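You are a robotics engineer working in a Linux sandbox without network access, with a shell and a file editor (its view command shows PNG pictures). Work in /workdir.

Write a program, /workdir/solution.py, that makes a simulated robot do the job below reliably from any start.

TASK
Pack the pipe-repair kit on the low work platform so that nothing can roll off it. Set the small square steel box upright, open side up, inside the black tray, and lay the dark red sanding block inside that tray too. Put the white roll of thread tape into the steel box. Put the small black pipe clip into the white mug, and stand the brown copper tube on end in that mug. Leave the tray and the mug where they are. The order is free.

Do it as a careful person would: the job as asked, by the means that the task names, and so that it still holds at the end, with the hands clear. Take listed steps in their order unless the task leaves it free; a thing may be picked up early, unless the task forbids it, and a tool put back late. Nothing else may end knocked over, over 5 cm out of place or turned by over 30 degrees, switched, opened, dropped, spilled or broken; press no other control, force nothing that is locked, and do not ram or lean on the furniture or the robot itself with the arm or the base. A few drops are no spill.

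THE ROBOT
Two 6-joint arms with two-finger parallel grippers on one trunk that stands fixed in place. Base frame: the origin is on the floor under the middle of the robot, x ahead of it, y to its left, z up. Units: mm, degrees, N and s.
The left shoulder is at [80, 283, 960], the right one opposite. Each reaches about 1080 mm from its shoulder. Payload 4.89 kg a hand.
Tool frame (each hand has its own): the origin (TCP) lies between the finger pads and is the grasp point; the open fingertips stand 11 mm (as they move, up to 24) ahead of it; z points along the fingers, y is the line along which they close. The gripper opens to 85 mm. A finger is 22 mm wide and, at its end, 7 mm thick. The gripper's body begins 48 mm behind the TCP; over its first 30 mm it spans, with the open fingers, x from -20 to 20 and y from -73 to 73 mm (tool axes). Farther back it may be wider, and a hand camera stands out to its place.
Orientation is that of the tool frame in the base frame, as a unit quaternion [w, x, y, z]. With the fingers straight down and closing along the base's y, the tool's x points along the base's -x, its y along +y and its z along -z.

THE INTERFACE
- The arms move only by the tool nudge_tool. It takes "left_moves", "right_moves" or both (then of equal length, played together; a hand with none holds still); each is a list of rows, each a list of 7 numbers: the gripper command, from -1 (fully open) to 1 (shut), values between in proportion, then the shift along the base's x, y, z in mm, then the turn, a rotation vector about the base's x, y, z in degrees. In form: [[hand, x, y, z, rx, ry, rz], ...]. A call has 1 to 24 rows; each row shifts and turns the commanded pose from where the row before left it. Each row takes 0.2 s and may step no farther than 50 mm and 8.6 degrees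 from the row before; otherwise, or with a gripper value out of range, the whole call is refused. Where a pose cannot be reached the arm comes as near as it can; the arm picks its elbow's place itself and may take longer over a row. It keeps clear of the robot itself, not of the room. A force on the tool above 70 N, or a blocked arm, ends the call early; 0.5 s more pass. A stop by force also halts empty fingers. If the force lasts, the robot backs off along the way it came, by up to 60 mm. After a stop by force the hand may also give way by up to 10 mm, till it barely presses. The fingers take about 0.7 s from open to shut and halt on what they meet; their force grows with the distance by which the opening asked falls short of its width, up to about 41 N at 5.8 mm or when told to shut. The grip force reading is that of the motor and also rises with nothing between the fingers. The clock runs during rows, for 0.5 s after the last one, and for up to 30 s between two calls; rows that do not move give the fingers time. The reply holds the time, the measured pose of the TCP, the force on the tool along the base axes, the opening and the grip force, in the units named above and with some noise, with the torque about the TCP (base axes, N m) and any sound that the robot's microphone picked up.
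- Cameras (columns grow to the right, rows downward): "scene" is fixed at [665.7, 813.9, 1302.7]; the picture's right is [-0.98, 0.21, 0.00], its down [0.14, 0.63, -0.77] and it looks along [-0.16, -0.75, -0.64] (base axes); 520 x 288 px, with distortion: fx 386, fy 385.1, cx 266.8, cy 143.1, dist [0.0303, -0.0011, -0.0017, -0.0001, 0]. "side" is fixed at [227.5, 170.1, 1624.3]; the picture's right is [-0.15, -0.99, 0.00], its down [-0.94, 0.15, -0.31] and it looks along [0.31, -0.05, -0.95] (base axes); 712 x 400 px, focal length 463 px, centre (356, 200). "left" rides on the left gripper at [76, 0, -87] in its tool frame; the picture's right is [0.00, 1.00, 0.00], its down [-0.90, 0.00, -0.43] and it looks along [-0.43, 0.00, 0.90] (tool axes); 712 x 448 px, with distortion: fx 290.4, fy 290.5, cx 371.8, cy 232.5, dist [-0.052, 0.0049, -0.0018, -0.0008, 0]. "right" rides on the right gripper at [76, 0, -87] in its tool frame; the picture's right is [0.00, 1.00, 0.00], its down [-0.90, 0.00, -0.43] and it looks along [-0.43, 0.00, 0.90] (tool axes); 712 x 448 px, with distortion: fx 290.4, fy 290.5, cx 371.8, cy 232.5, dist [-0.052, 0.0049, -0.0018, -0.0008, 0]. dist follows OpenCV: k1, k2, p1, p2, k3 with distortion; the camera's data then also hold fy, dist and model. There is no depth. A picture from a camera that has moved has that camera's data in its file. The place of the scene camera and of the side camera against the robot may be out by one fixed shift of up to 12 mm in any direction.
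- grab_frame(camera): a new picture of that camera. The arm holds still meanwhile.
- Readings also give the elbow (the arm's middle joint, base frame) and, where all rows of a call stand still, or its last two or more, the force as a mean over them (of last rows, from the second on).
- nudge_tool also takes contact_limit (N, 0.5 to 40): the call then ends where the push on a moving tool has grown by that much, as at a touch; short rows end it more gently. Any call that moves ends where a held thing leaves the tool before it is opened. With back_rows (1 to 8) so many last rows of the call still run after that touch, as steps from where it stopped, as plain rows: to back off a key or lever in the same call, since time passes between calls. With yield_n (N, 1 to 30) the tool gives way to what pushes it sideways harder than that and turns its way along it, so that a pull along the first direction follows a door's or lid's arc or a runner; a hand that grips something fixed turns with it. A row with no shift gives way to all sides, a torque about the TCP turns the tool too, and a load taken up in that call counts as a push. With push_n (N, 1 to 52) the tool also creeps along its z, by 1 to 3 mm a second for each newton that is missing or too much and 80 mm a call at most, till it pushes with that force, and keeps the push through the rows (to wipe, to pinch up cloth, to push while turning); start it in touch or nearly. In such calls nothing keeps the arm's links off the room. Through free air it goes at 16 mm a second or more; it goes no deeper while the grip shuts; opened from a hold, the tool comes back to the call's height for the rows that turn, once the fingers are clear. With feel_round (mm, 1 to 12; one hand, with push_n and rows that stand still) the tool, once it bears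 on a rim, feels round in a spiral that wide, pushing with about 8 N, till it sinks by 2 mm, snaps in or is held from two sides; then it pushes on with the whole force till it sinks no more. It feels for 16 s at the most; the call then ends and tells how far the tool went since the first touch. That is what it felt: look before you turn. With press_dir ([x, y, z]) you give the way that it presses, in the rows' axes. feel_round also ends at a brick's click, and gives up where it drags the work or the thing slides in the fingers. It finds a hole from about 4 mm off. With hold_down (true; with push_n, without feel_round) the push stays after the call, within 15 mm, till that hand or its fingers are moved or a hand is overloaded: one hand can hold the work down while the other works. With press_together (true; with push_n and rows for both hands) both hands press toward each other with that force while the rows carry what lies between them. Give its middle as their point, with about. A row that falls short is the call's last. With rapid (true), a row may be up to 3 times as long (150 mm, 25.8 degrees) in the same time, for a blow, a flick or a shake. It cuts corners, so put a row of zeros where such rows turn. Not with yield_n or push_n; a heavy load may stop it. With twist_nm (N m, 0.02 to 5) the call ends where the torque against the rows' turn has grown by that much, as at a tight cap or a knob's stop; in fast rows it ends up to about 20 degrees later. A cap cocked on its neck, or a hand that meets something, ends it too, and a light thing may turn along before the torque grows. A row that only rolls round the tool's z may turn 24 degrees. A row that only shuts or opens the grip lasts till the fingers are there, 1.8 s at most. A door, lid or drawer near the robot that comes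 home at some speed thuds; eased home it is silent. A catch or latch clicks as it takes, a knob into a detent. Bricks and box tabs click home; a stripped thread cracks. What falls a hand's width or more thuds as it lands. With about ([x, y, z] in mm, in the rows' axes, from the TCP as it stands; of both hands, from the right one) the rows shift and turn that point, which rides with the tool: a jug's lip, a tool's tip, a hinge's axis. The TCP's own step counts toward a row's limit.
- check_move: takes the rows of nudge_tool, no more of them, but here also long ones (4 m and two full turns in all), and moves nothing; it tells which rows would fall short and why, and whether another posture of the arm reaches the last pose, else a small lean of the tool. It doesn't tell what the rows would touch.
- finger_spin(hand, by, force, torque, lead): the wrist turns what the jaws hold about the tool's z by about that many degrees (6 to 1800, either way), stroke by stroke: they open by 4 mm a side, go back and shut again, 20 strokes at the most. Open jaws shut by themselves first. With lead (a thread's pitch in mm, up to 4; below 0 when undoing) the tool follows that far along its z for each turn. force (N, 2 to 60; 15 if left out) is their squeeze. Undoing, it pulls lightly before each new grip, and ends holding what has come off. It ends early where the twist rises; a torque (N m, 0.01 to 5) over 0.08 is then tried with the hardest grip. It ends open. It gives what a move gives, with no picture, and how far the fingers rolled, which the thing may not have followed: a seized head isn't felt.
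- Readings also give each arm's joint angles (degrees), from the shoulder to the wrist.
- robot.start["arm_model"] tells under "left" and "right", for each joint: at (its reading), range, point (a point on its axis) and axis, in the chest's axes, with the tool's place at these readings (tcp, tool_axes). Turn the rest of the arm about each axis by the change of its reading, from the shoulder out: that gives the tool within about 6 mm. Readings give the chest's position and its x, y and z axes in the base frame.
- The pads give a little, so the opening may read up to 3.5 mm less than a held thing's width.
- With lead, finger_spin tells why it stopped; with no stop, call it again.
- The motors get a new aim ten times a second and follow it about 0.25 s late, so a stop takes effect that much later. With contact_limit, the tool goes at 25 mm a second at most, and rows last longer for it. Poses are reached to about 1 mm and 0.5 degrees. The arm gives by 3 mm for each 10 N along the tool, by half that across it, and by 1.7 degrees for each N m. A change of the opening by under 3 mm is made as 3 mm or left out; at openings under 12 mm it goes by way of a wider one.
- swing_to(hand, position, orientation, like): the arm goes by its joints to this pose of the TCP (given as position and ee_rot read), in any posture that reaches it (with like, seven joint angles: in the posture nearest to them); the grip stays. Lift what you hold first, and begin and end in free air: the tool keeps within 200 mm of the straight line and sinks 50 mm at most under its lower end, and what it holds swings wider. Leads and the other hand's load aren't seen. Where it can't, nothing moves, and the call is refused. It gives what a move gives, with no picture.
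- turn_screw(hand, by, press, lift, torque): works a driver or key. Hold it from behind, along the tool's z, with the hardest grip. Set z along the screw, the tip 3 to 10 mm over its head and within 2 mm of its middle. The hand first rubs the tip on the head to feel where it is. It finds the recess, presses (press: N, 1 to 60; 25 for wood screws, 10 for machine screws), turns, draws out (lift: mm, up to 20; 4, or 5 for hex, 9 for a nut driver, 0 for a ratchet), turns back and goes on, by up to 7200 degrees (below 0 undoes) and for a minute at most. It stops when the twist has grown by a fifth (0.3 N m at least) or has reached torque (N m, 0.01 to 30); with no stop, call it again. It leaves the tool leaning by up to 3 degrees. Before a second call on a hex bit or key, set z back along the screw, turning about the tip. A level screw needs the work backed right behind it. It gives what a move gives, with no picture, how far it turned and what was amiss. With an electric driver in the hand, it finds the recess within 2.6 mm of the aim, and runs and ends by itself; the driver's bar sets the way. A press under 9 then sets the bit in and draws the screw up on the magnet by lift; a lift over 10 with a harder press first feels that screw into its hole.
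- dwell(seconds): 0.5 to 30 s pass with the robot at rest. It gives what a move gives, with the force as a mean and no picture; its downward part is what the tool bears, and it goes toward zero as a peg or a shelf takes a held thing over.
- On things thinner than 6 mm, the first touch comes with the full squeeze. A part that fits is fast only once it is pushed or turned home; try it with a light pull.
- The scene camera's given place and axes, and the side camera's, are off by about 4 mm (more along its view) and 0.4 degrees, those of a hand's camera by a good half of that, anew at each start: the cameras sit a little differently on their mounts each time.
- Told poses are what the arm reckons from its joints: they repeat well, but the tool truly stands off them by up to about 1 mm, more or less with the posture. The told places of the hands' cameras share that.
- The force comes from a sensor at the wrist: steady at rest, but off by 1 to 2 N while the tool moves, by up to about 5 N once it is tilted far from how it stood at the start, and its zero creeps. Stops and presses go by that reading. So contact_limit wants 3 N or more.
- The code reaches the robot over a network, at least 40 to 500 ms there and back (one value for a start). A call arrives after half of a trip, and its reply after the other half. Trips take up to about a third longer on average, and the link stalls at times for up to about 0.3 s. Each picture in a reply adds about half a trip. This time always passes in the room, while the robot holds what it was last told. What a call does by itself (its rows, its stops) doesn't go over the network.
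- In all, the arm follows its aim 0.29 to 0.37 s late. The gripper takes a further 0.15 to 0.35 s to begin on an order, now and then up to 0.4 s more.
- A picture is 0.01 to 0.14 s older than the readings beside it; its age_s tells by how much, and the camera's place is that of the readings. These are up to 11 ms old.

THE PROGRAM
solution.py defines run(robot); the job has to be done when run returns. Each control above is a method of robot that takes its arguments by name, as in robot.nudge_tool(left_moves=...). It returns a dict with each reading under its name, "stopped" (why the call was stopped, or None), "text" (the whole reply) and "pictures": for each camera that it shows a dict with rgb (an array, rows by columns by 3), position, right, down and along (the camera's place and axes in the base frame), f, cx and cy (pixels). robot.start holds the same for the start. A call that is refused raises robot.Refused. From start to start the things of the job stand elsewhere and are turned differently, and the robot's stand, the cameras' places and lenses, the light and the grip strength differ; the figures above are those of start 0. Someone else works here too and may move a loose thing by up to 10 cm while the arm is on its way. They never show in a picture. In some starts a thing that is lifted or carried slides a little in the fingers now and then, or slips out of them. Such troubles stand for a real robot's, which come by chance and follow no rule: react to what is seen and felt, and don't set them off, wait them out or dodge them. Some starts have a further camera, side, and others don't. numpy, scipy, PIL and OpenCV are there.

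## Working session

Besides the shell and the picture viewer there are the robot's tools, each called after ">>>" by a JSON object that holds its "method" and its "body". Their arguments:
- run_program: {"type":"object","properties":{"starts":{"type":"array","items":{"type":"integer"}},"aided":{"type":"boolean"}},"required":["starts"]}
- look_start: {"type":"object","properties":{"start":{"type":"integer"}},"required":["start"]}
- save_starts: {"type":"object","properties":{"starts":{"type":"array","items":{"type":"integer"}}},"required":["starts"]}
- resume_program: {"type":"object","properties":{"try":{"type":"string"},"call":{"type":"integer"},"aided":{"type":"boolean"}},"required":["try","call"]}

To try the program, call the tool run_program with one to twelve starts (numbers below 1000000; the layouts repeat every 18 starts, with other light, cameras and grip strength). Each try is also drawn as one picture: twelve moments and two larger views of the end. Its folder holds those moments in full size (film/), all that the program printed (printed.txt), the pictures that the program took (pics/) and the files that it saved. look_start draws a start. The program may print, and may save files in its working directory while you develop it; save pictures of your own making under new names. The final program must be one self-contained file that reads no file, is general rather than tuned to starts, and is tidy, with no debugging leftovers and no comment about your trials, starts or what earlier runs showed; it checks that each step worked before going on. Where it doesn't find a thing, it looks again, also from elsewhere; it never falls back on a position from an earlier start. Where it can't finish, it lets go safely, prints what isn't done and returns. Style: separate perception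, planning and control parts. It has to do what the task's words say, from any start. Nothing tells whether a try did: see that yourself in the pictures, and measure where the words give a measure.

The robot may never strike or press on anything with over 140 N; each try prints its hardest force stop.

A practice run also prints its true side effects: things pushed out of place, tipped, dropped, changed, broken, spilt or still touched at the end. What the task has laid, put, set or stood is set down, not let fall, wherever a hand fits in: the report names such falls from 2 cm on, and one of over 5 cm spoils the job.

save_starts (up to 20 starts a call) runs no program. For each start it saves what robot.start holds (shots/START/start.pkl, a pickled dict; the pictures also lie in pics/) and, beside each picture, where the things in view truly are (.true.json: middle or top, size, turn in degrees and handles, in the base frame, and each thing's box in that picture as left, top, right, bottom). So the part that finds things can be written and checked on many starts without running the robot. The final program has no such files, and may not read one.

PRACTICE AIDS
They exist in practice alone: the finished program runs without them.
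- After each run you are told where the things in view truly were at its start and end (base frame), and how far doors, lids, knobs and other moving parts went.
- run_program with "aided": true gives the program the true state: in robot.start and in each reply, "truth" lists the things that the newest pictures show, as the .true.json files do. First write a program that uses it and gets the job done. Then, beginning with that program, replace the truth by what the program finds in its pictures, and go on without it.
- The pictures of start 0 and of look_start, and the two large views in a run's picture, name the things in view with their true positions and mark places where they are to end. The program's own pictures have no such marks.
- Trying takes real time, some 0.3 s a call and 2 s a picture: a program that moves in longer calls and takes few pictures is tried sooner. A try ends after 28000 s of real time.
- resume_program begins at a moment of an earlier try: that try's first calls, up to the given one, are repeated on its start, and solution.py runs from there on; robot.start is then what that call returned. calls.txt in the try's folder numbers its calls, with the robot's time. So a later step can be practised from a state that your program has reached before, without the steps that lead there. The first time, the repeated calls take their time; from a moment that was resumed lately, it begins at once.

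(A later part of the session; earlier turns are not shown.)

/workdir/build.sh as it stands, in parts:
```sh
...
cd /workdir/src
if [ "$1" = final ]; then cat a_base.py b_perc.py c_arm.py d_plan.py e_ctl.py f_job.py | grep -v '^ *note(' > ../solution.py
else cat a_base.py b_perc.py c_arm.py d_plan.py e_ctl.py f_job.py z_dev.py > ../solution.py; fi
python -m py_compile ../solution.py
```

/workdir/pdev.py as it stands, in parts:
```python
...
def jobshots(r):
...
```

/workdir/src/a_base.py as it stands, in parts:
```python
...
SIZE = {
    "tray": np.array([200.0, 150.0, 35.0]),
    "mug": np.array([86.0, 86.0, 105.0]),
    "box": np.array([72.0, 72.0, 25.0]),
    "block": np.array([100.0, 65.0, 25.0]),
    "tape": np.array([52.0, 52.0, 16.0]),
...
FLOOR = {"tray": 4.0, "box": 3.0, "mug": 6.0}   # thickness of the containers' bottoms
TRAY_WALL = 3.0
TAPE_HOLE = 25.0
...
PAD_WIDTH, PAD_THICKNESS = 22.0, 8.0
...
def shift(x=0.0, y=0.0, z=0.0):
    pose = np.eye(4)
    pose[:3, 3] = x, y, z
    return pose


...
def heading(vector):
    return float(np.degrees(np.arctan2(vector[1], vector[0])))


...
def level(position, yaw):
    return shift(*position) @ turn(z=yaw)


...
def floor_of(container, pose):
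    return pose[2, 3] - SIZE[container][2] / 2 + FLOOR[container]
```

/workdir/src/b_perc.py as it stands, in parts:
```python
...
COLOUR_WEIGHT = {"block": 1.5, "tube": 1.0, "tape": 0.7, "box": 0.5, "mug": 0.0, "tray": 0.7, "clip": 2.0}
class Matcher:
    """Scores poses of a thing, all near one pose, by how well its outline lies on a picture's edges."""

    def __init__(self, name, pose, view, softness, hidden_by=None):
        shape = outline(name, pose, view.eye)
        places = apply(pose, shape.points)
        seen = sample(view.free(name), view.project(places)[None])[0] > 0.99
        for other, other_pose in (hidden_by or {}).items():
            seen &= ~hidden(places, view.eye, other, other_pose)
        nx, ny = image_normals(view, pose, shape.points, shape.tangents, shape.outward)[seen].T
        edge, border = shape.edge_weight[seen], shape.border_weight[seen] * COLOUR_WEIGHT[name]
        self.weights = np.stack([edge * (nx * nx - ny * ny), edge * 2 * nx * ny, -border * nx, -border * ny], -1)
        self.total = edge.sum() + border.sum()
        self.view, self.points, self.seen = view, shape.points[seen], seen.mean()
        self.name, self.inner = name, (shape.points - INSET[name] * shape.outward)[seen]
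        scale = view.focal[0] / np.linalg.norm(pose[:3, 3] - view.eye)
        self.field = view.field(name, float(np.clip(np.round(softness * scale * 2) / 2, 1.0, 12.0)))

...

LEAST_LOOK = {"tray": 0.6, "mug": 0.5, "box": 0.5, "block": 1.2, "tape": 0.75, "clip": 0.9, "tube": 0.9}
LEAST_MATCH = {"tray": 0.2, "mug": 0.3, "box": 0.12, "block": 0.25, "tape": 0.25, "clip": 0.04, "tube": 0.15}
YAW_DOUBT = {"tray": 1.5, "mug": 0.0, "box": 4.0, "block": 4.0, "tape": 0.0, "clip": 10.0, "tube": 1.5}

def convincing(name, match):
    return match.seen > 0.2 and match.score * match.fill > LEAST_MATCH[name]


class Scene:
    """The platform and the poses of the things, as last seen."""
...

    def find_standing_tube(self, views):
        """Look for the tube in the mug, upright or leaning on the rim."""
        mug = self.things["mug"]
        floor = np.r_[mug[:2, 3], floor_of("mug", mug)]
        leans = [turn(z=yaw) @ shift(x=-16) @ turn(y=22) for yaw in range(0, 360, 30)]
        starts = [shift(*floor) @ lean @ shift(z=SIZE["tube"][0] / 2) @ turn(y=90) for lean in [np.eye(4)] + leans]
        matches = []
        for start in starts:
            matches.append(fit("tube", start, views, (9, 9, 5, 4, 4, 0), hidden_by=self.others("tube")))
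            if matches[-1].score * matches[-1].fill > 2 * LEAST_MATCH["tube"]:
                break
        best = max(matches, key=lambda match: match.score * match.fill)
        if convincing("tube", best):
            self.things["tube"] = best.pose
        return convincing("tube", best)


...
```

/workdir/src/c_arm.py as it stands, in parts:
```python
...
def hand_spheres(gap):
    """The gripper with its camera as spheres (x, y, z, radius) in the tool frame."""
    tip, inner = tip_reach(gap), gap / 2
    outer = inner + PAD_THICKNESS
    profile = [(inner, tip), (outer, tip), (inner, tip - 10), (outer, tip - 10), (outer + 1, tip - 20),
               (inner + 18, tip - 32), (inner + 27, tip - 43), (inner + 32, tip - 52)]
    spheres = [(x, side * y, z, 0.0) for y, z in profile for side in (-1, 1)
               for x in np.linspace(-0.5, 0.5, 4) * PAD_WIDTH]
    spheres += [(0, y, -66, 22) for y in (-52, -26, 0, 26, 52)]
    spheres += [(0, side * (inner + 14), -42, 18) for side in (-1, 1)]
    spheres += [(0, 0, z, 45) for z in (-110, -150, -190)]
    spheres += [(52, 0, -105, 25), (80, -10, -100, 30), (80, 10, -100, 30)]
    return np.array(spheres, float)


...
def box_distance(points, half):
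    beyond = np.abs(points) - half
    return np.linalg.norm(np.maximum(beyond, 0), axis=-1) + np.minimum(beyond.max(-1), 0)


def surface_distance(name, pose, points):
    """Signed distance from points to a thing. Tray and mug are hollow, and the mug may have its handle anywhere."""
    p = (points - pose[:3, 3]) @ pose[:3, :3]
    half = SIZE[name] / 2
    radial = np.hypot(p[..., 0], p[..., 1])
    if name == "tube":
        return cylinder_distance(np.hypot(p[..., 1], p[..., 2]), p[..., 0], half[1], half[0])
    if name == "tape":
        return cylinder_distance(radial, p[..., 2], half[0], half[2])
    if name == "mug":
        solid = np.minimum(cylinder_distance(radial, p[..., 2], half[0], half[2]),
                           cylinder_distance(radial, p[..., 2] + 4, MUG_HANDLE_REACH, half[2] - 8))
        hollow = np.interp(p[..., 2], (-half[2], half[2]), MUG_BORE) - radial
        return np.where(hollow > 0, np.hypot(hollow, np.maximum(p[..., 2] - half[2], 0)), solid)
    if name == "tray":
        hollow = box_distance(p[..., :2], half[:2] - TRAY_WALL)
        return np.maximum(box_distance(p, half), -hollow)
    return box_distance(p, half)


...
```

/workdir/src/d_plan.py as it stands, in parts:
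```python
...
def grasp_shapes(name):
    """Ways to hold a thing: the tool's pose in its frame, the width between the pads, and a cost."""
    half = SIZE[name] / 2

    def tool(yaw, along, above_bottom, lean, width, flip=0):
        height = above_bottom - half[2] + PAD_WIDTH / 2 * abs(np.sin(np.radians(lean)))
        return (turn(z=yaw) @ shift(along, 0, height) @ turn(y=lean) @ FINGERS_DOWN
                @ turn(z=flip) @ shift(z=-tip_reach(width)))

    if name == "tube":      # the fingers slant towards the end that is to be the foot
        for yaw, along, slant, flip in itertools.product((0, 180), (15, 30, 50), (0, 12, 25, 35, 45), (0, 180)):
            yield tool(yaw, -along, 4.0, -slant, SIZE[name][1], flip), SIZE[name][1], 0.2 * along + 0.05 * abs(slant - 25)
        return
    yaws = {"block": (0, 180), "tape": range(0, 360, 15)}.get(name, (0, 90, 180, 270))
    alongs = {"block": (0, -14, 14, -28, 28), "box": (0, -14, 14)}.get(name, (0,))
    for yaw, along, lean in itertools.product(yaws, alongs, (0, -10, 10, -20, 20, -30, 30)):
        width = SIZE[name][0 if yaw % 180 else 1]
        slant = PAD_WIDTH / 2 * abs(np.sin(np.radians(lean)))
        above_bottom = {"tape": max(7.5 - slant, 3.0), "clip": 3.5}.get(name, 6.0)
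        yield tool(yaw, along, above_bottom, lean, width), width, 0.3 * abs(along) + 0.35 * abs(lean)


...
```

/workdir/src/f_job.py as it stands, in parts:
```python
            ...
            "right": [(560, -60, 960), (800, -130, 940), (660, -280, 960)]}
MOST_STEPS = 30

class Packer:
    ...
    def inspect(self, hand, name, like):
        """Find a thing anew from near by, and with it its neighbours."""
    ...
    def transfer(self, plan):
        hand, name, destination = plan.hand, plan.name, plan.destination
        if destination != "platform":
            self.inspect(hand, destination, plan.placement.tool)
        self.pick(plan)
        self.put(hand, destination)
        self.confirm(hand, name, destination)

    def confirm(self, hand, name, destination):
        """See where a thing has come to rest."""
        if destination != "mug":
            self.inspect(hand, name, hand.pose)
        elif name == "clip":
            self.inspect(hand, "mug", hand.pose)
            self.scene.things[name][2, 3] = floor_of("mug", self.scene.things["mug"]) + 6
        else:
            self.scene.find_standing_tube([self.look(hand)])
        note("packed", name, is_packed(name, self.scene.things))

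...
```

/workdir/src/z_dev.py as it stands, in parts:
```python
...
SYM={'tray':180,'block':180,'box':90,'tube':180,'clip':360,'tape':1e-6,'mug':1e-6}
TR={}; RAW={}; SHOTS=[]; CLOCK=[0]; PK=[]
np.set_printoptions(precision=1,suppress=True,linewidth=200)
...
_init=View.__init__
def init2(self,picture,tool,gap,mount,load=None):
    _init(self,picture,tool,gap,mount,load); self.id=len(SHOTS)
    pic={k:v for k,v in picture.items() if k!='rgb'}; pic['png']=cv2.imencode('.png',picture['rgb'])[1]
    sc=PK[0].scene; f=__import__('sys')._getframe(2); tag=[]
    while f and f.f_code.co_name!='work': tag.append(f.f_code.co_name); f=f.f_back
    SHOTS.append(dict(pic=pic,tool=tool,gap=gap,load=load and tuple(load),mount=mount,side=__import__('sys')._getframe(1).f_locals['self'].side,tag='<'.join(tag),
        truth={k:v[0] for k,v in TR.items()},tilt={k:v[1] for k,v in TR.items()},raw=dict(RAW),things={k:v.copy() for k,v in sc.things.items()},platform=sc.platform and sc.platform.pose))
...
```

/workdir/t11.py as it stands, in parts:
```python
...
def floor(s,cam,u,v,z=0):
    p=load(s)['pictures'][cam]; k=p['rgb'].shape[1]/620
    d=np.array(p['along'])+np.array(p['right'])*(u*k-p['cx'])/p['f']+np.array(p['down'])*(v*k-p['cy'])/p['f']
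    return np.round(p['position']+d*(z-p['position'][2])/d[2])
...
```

View /workdir/view/a.jpg

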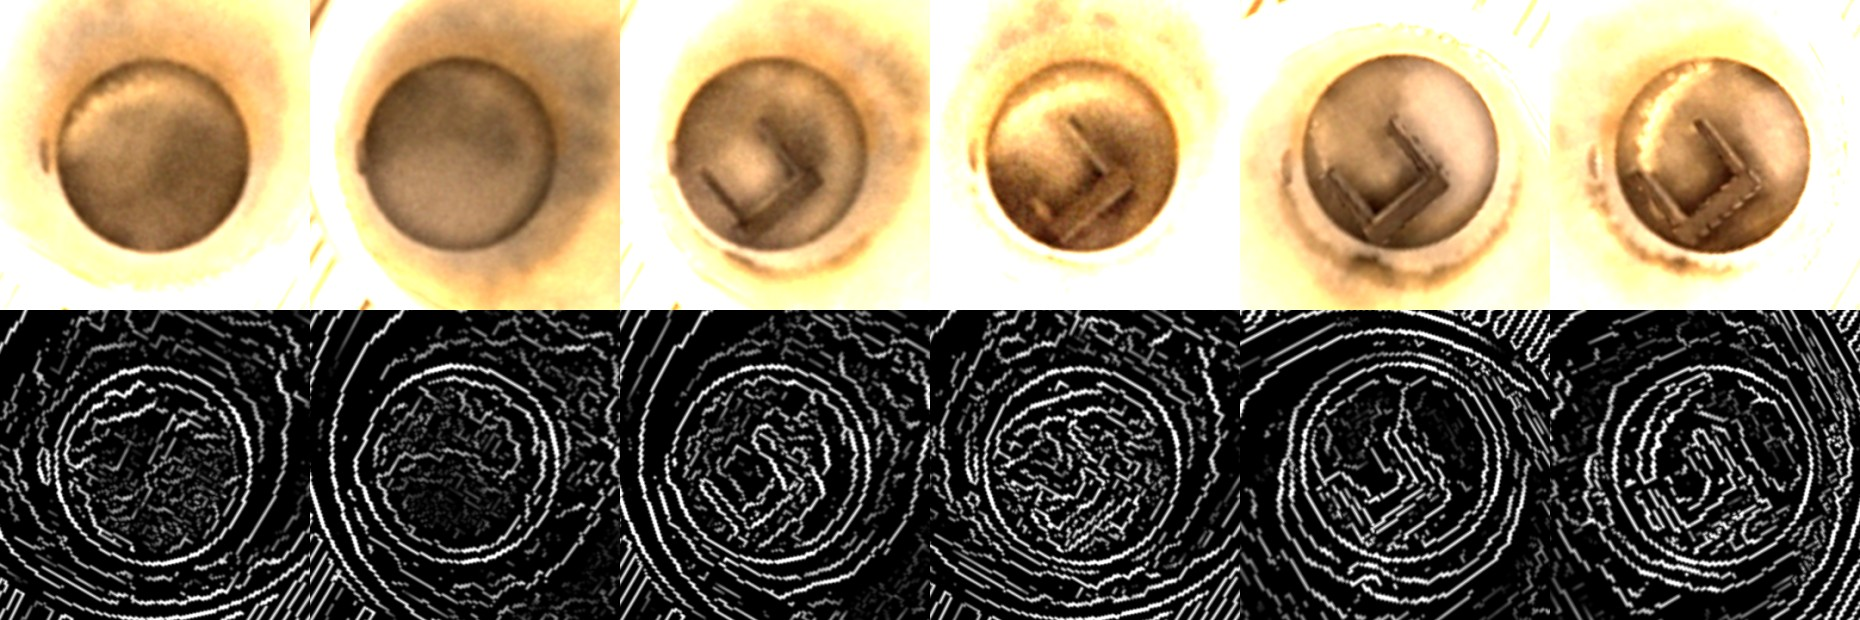

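```bash
cd /workdir; python - <<'E'
def sub(f,*pairs):
    s=open(f).read()
    for a,b in zip(pairs[::2],pairs[1::2]):
        assert s.count(a)==1,(f,a,s.count(a))
        s=s.replace(a,b)
    open(f,'w').write(s)
open('ed.py','w').write('''def sub(f,*pairs):
    f='/workdir/src/'+f; s=open(f).read()
    for a,b in zip(pairs[::2],pairs[1::2]):
        assert s.count(a)==1,(f,a,s.count(a))
        s=s.replace(a,b)
    open(f,'w').write(s)
''')
E
python - <<'E'
from ed import sub
sub('a_base.py','TRAY_WALL = 3.0','WALL = 3.0                                       # of tray and box')
sub('c_arm.py','''    if name == "tray":
        hollow = box_distance(p[..., :2], half[:2] - TRAY_WALL)''','''    if name in ("tray", "box"):
        hollow = box_distance(p[..., :2], half[:2] - WALL)''',
'Tray and mug are hollow','Containers are hollow',
'''    profile = [(inner, tip), (outer, tip), (inner''','''    profile = [(inner, tip), ((inner + outer) / 2, tip), (outer, tip), (inner''',
'np.linspace(-0.5, 0.5, 4) * PAD_WIDTH','np.linspace(-0.5, 0.5, 5) * PAD_WIDTH')
sub('d_plan.py','''            yield tool(yaw, -along, 4.0, -slant, SIZE[name][1], flip), SIZE[name][1], 0.2 * along + 0.05 * abs(slant - 25)
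''','''            camera_at_foot = not flip
            if camera_at_foot or slant <= 25:     # else the camera would look along the tube
                cost = 0.2 * along + (0.1 * (45 - slant) if camera_at_foot else 0.1 * slant)
                yield tool(yaw, -along, 4.0, -slant, SIZE[name][1], flip), SIZE[name][1], cost
''')
sub('b_perc.py','''LEAST_LOOK = {"tray": 0.6, "mug": 0.5, "box": 0.5, "block": 1.2, "tape": 0.75, "clip": 0.9, "tube": 0.9}
LEAST_MATCH = {"tray": 0.2, "mug": 0.3, "box": 0.12, "block": 0.25, "tape": 0.25, "clip": 0.04, "tube": 0.15}
''','''LEAST_LOOK = {"tray": 0.6, "mug": 0.5, "box": 0.6, "block": 1.2, "tape": 0.75, "clip": 0.9, "tube": 0.9}
LEAST_SCORE = {"tray": 0.33, "mug": 0.45, "box": 0.33, "block": 0.3, "tape": 0.35, "clip": 0.14, "tube": 0.27}
LEAST_FILL = {"tray": 0.4, "mug": 0.2, "box": 0.25, "block": 0.6, "tape": 0.4, "clip": 0.2, "tube": 0.15}
''','match.score * match.fill > LEAST_MATCH[name]','match.score > LEAST_SCORE[name] and match.fill > LEAST_FILL[name]',
'matches[-1].score * matches[-1].fill > 2 * LEAST_MATCH["tube"]','matches[-1].score > 1.6 * LEAST_SCORE["tube"]',
'''    def find_standing_tube(self''','''    def find_clip_in_mug(self, views):
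        """Look for the clip's edges on the mug's dark floor."""
        mug = self.things["mug"]
        middle = (*mug[:2, 3], floor_of("mug", mug) + SIZE["clip"][2] / 2)
        steps = np.arange(-15.0, 15.1, 1.5)
        shifts = np.array([shift(x, y) for x in steps for y in steps if np.hypot(x, y) <= 15])
        found = []
        for yaw in range(0, 360, 8):
            poses = shifts @ level(middle, yaw)
            matchers = [Matcher("clip", level(middle, yaw), view, 0.7, colour=False) for view in views]
            scores = sum(m(poses) for m in matchers) / max(sum(m.total for m in matchers), 1.0)
            found.append((scores.max(), poses[scores.argmax()]))
        score, pose = max(found, key=lambda pair: pair[0])
        note("clip in mug", float(score), (pose - mug)[:2, 3], heading(pose[:3, 0]))
        if score > LEAST_SCORE["clip"]:
            self.things["clip"] = pose
        return score > LEAST_SCORE["clip"]

    def find_standing_tube(self''',
'''softness, hidden_by=None):
        shape''','''softness, hidden_by=None, colour=True):
        shape''','shape.border_weight[seen] * COLOUR_WEIGHT[name]','shape.border_weight[seen] * COLOUR_WEIGHT[name] * colour')
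sub('f_job.py','''            self.inspect(hand, "mug", hand.pose)
            self.scene.things[name][2, 3] = floor_of("mug", self.scene.things["mug"]) + 6
''','''            self.scene.things[name][2, 3] = floor_of("mug", self.scene.things["mug"]) + 6
            self.scene.find_clip_in_mug(self.inspect(hand, "mug", hand.pose))
''','''            self.inspect(hand, destination, plan.placement.tool)
''','''            views = self.inspect(hand, destination, plan.placement.tool)
            if destination == "mug":
                self.scene.find_clip_in_mug(views) if name == "tube" else None
''','MOST_STEPS = 30','MOST_STEPS = 8')
sub('z_dev.py',"""    _init(self,picture,tool,gap,mount,load); self.id=len(SHOTS)
""","""    _init(self,picture,tool,gap,mount,load); self.id=len(SHOTS)
    if len(SHOTS)>LIMIT: raise SystemError('picture limit')
""","TR={}; RAW={}","LIMIT=90; TR={}; RAW={}")
E
cat >> pdev.py <<'E'
def note(*a): print(*a)
E
cat > t18.py <<'E'
from pdev import *
S,P,V=jobshots('runs/007_start0'); print(S[38]['things']['clip'][:3,3]-S[38]['things']['mug'][:3,3])
for i in (31,38,49):
    sc=Scene(); sc.platform=P; sc.things=dict(S[i+2]['things']); t=time.time(); sc.find_clip_in_mug([V(i),V(i+1)]); print(time.time()-t)
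E
export OMP_NUM_THREADS=1; python t18.py; python t16.py | sed 's/.*| tube/tube/'
```

```text
[-6.27 10.9  17.1 ]
clip in mug 0.20045556050163557 [13.5 -4.5] 160.0
0.6520779132843018
clip in mug 0.41434053655454506 [-4.5  7.5] 136.0
0.5371003150939941
clip in mug 0.4274911704210602 [-4.5  6. ] 144.0
0.6285521984100342
tube r c5+9 room99 lean45 camU roll [-85. -86.] t7
tube l c3+8 room36 lean45 camU roll [14. 16.] t4
tube l c3+8 room34 lean45 camU roll [5. 2.] t7
tube l c3+9 room36 lean45 camU roll [13. 11.] t5
tube r c4+9 room82 lean45 camU roll [53. 53.] t8
tube r c3+10 room99 lean45 camU roll [ -18. -102.] t7
tube l c3+8 room29 lean45 camU roll [10.  9.] t4
tube l c3+8 room28 lean45 camU roll [13. 14.] t5
tube r c5+9 room99 lean45 camU roll [-100. -104.] t10
tube r c4+10 room99 lean45 camU roll [-27. -85.] t8
tube l c3+8 room36 lean45 camU roll [13. 11.] t5
tube r c3+9 room99 lean45 camU roll [-16. -88.] t4
tube r c4+9 room99 lean45 camU roll [-36. -70.] t6
tube l c3+9 room34 lean45 camU roll [4. 5.] t5
tube l c3+9 room35 lean45 camU roll [6. 4.] t4
tube l c3+9 room38 lean45 camU roll [20. 22.] t5
tube l c3+8 room34 lean45 camU roll [4. 4.] t7
tube l c3+9 room36 lean45 camU roll [14. 16.] t7
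```

```bash
cd /workdir; ls; wc -l src/*; cat src/a_base.py
```

```text
__pycache__
build.sh
cal.pkl
devlib.py
ed.py
pdev.py
pics
runs
shots
show.py
solution.py
src
start0
stats.pkl
t1.py
t10.py
t11.py
t12.py
t13.py
t14.py
t15.py
t16.py
t17.py
t18.py
t2.py
t3.py
t4.py
t5.py
t6.py
t7.py
t8.py
t9.py
util.py
view
  137 src/a_base.py
  544 src/b_perc.py
  197 src/c_arm.py
   61 src/collect.py
  227 src/d_plan.py
   94 src/e_ctl.py
  253 src/f_job.py
   50 src/z_dev.py
 1563 total
"""Pack the pipe-repair kit: box and block into the tray, tape into the box, clip and tube into the mug.

The parts of this file are geometry, perception, planning, control and the job itself.
Lengths are in mm and angles in degrees. Poses are 4 x 4 matrices in the base frame, and the
pose of a thing is that of the middle of its body.
"""
import itertools
from collections import namedtuple

import cv2
import numpy as np
from scipy import ndimage
from scipy.spatial.transform import Rotation

# ======================================================================================
# The kit and the gripper
# ======================================================================================

SIZE = {
    "tray": np.array([200.0, 150.0, 35.0]),
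    "mug": np.array([86.0, 86.0, 105.0]),
    "box": np.array([72.0, 72.0, 25.0]),
    "block": np.array([100.0, 65.0, 25.0]),
    "tape": np.array([52.0, 52.0, 16.0]),
    "clip": np.array([28.0, 26.0, 12.0]),
    "tube": np.array([240.0, 27.5, 27.5]),
}
PLATFORM = (725.0, 305.0)
FLOOR = {"tray": 4.0, "box": 3.0, "mug": 6.0}   # thickness of the containers' bottoms
WALL = 3.0                                       # of tray and box
TAPE_HOLE = 25.0
MUG_BORE = (31.0, 39.5)                          # inner radius at the floor and at the rim
MUG_HANDLE_REACH = 83.0

DESTINATION = {"box": "tray", "block": "tray", "tape": "box", "clip": "mug", "tube": "mug"}
COMES_AFTER = {"tape": ["box"], "tube": ["clip"]}

CAMERA = np.array([76.0, 0.0, -87.0])            # a hand camera's place in the tool frame
FULL_GAP = 85.0
PAD_WIDTH, PAD_THICKNESS = 22.0, 8.0


def tip_reach(gap):
    """How far the fingertips stand ahead of the TCP: they swing on links as the jaws shut."""
    def link(opening):
        return np.sqrt(57.5 ** 2 - (opening / 2 - 5.7) ** 2)
    return 11.0 + link(gap) - link(FULL_GAP)


class Trouble(Exception):
    """A step did not go as planned; the scene has to be looked at afresh."""


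# ======================================================================================
# Geometry
# ======================================================================================

UP = np.array([0.0, 0.0, 1.0])
FINGERS_DOWN = np.diag([-1.0, 1.0, -1.0, 1.0])


def unit(v):
    return v / np.maximum(np.linalg.norm(v, axis=-1, keepdims=True), 1e-9)


def wrap(angle, period=360.0):
    return (angle + period / 2) % period - period / 2


def shift(x=0.0, y=0.0, z=0.0):
    pose = np.eye(4)
    pose[:3, 3] = x, y, z
    return pose


def turn(x=0.0, y=0.0, z=0.0):
    """The pose turned by this rotation vector."""
    pose = np.eye(4)
    pose[:3, :3] = Rotation.from_rotvec([x, y, z], degrees=True).as_matrix()
    return pose


def motions(vectors):
    """Poses from rows of shift and rotation vector."""
    poses = np.tile(np.eye(4), (len(vectors), 1, 1))
    poses[:, :3, :3] = Rotation.from_rotvec(vectors[:, 3:], degrees=True).as_matrix()
    poses[:, :3, 3] = vectors[:, :3]
    return poses


def inverse(pose):
    return np.linalg.inv(pose)


def apply(poses, points):
    """Points (n, 3) carried by one pose or by a stack of poses."""
    return points @ np.swapaxes(poses[..., :3, :3], -1, -2) + poses[..., None, :3, 3]


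def rotation_between(a, b):
    return Rotation.from_matrix(b[:3, :3] @ a[:3, :3].T).as_rotvec(degrees=True)


def distance(a, b):
    return float(np.linalg.norm(a[:3, 3] - b[:3, 3]))


def heading(vector):
    return float(np.degrees(np.arctan2(vector[1], vector[0])))


def angle_between(a, b):
    return float(np.degrees(np.arccos(np.clip(unit(a) @ unit(b), -1.0, 1.0))))


def level(position, yaw):
    return shift(*position) @ turn(z=yaw)


def half_height(name, pose):
    """How far a thing reaches above and below its middle."""
    if name == "tube":
        slope = abs(pose[2, 0])
        return (slope * SIZE[name][0] + np.sqrt(max(1 - slope ** 2, 0.0)) * SIZE[name][1]) / 2
    if name in ("tape", "mug"):
        slope = abs(pose[2, 2])
        return (slope * SIZE[name][2] + np.sqrt(max(1 - slope ** 2, 0.0)) * SIZE[name][0]) / 2
    return float(np.abs(pose[2, :3]) @ SIZE[name] / 2)



def top_of(name, pose):
    return pose[2, 3] + half_height(name, pose)


def floor_of(container, pose):
    return pose[2, 3] - SIZE[container][2] / 2 + FLOOR[container]
```

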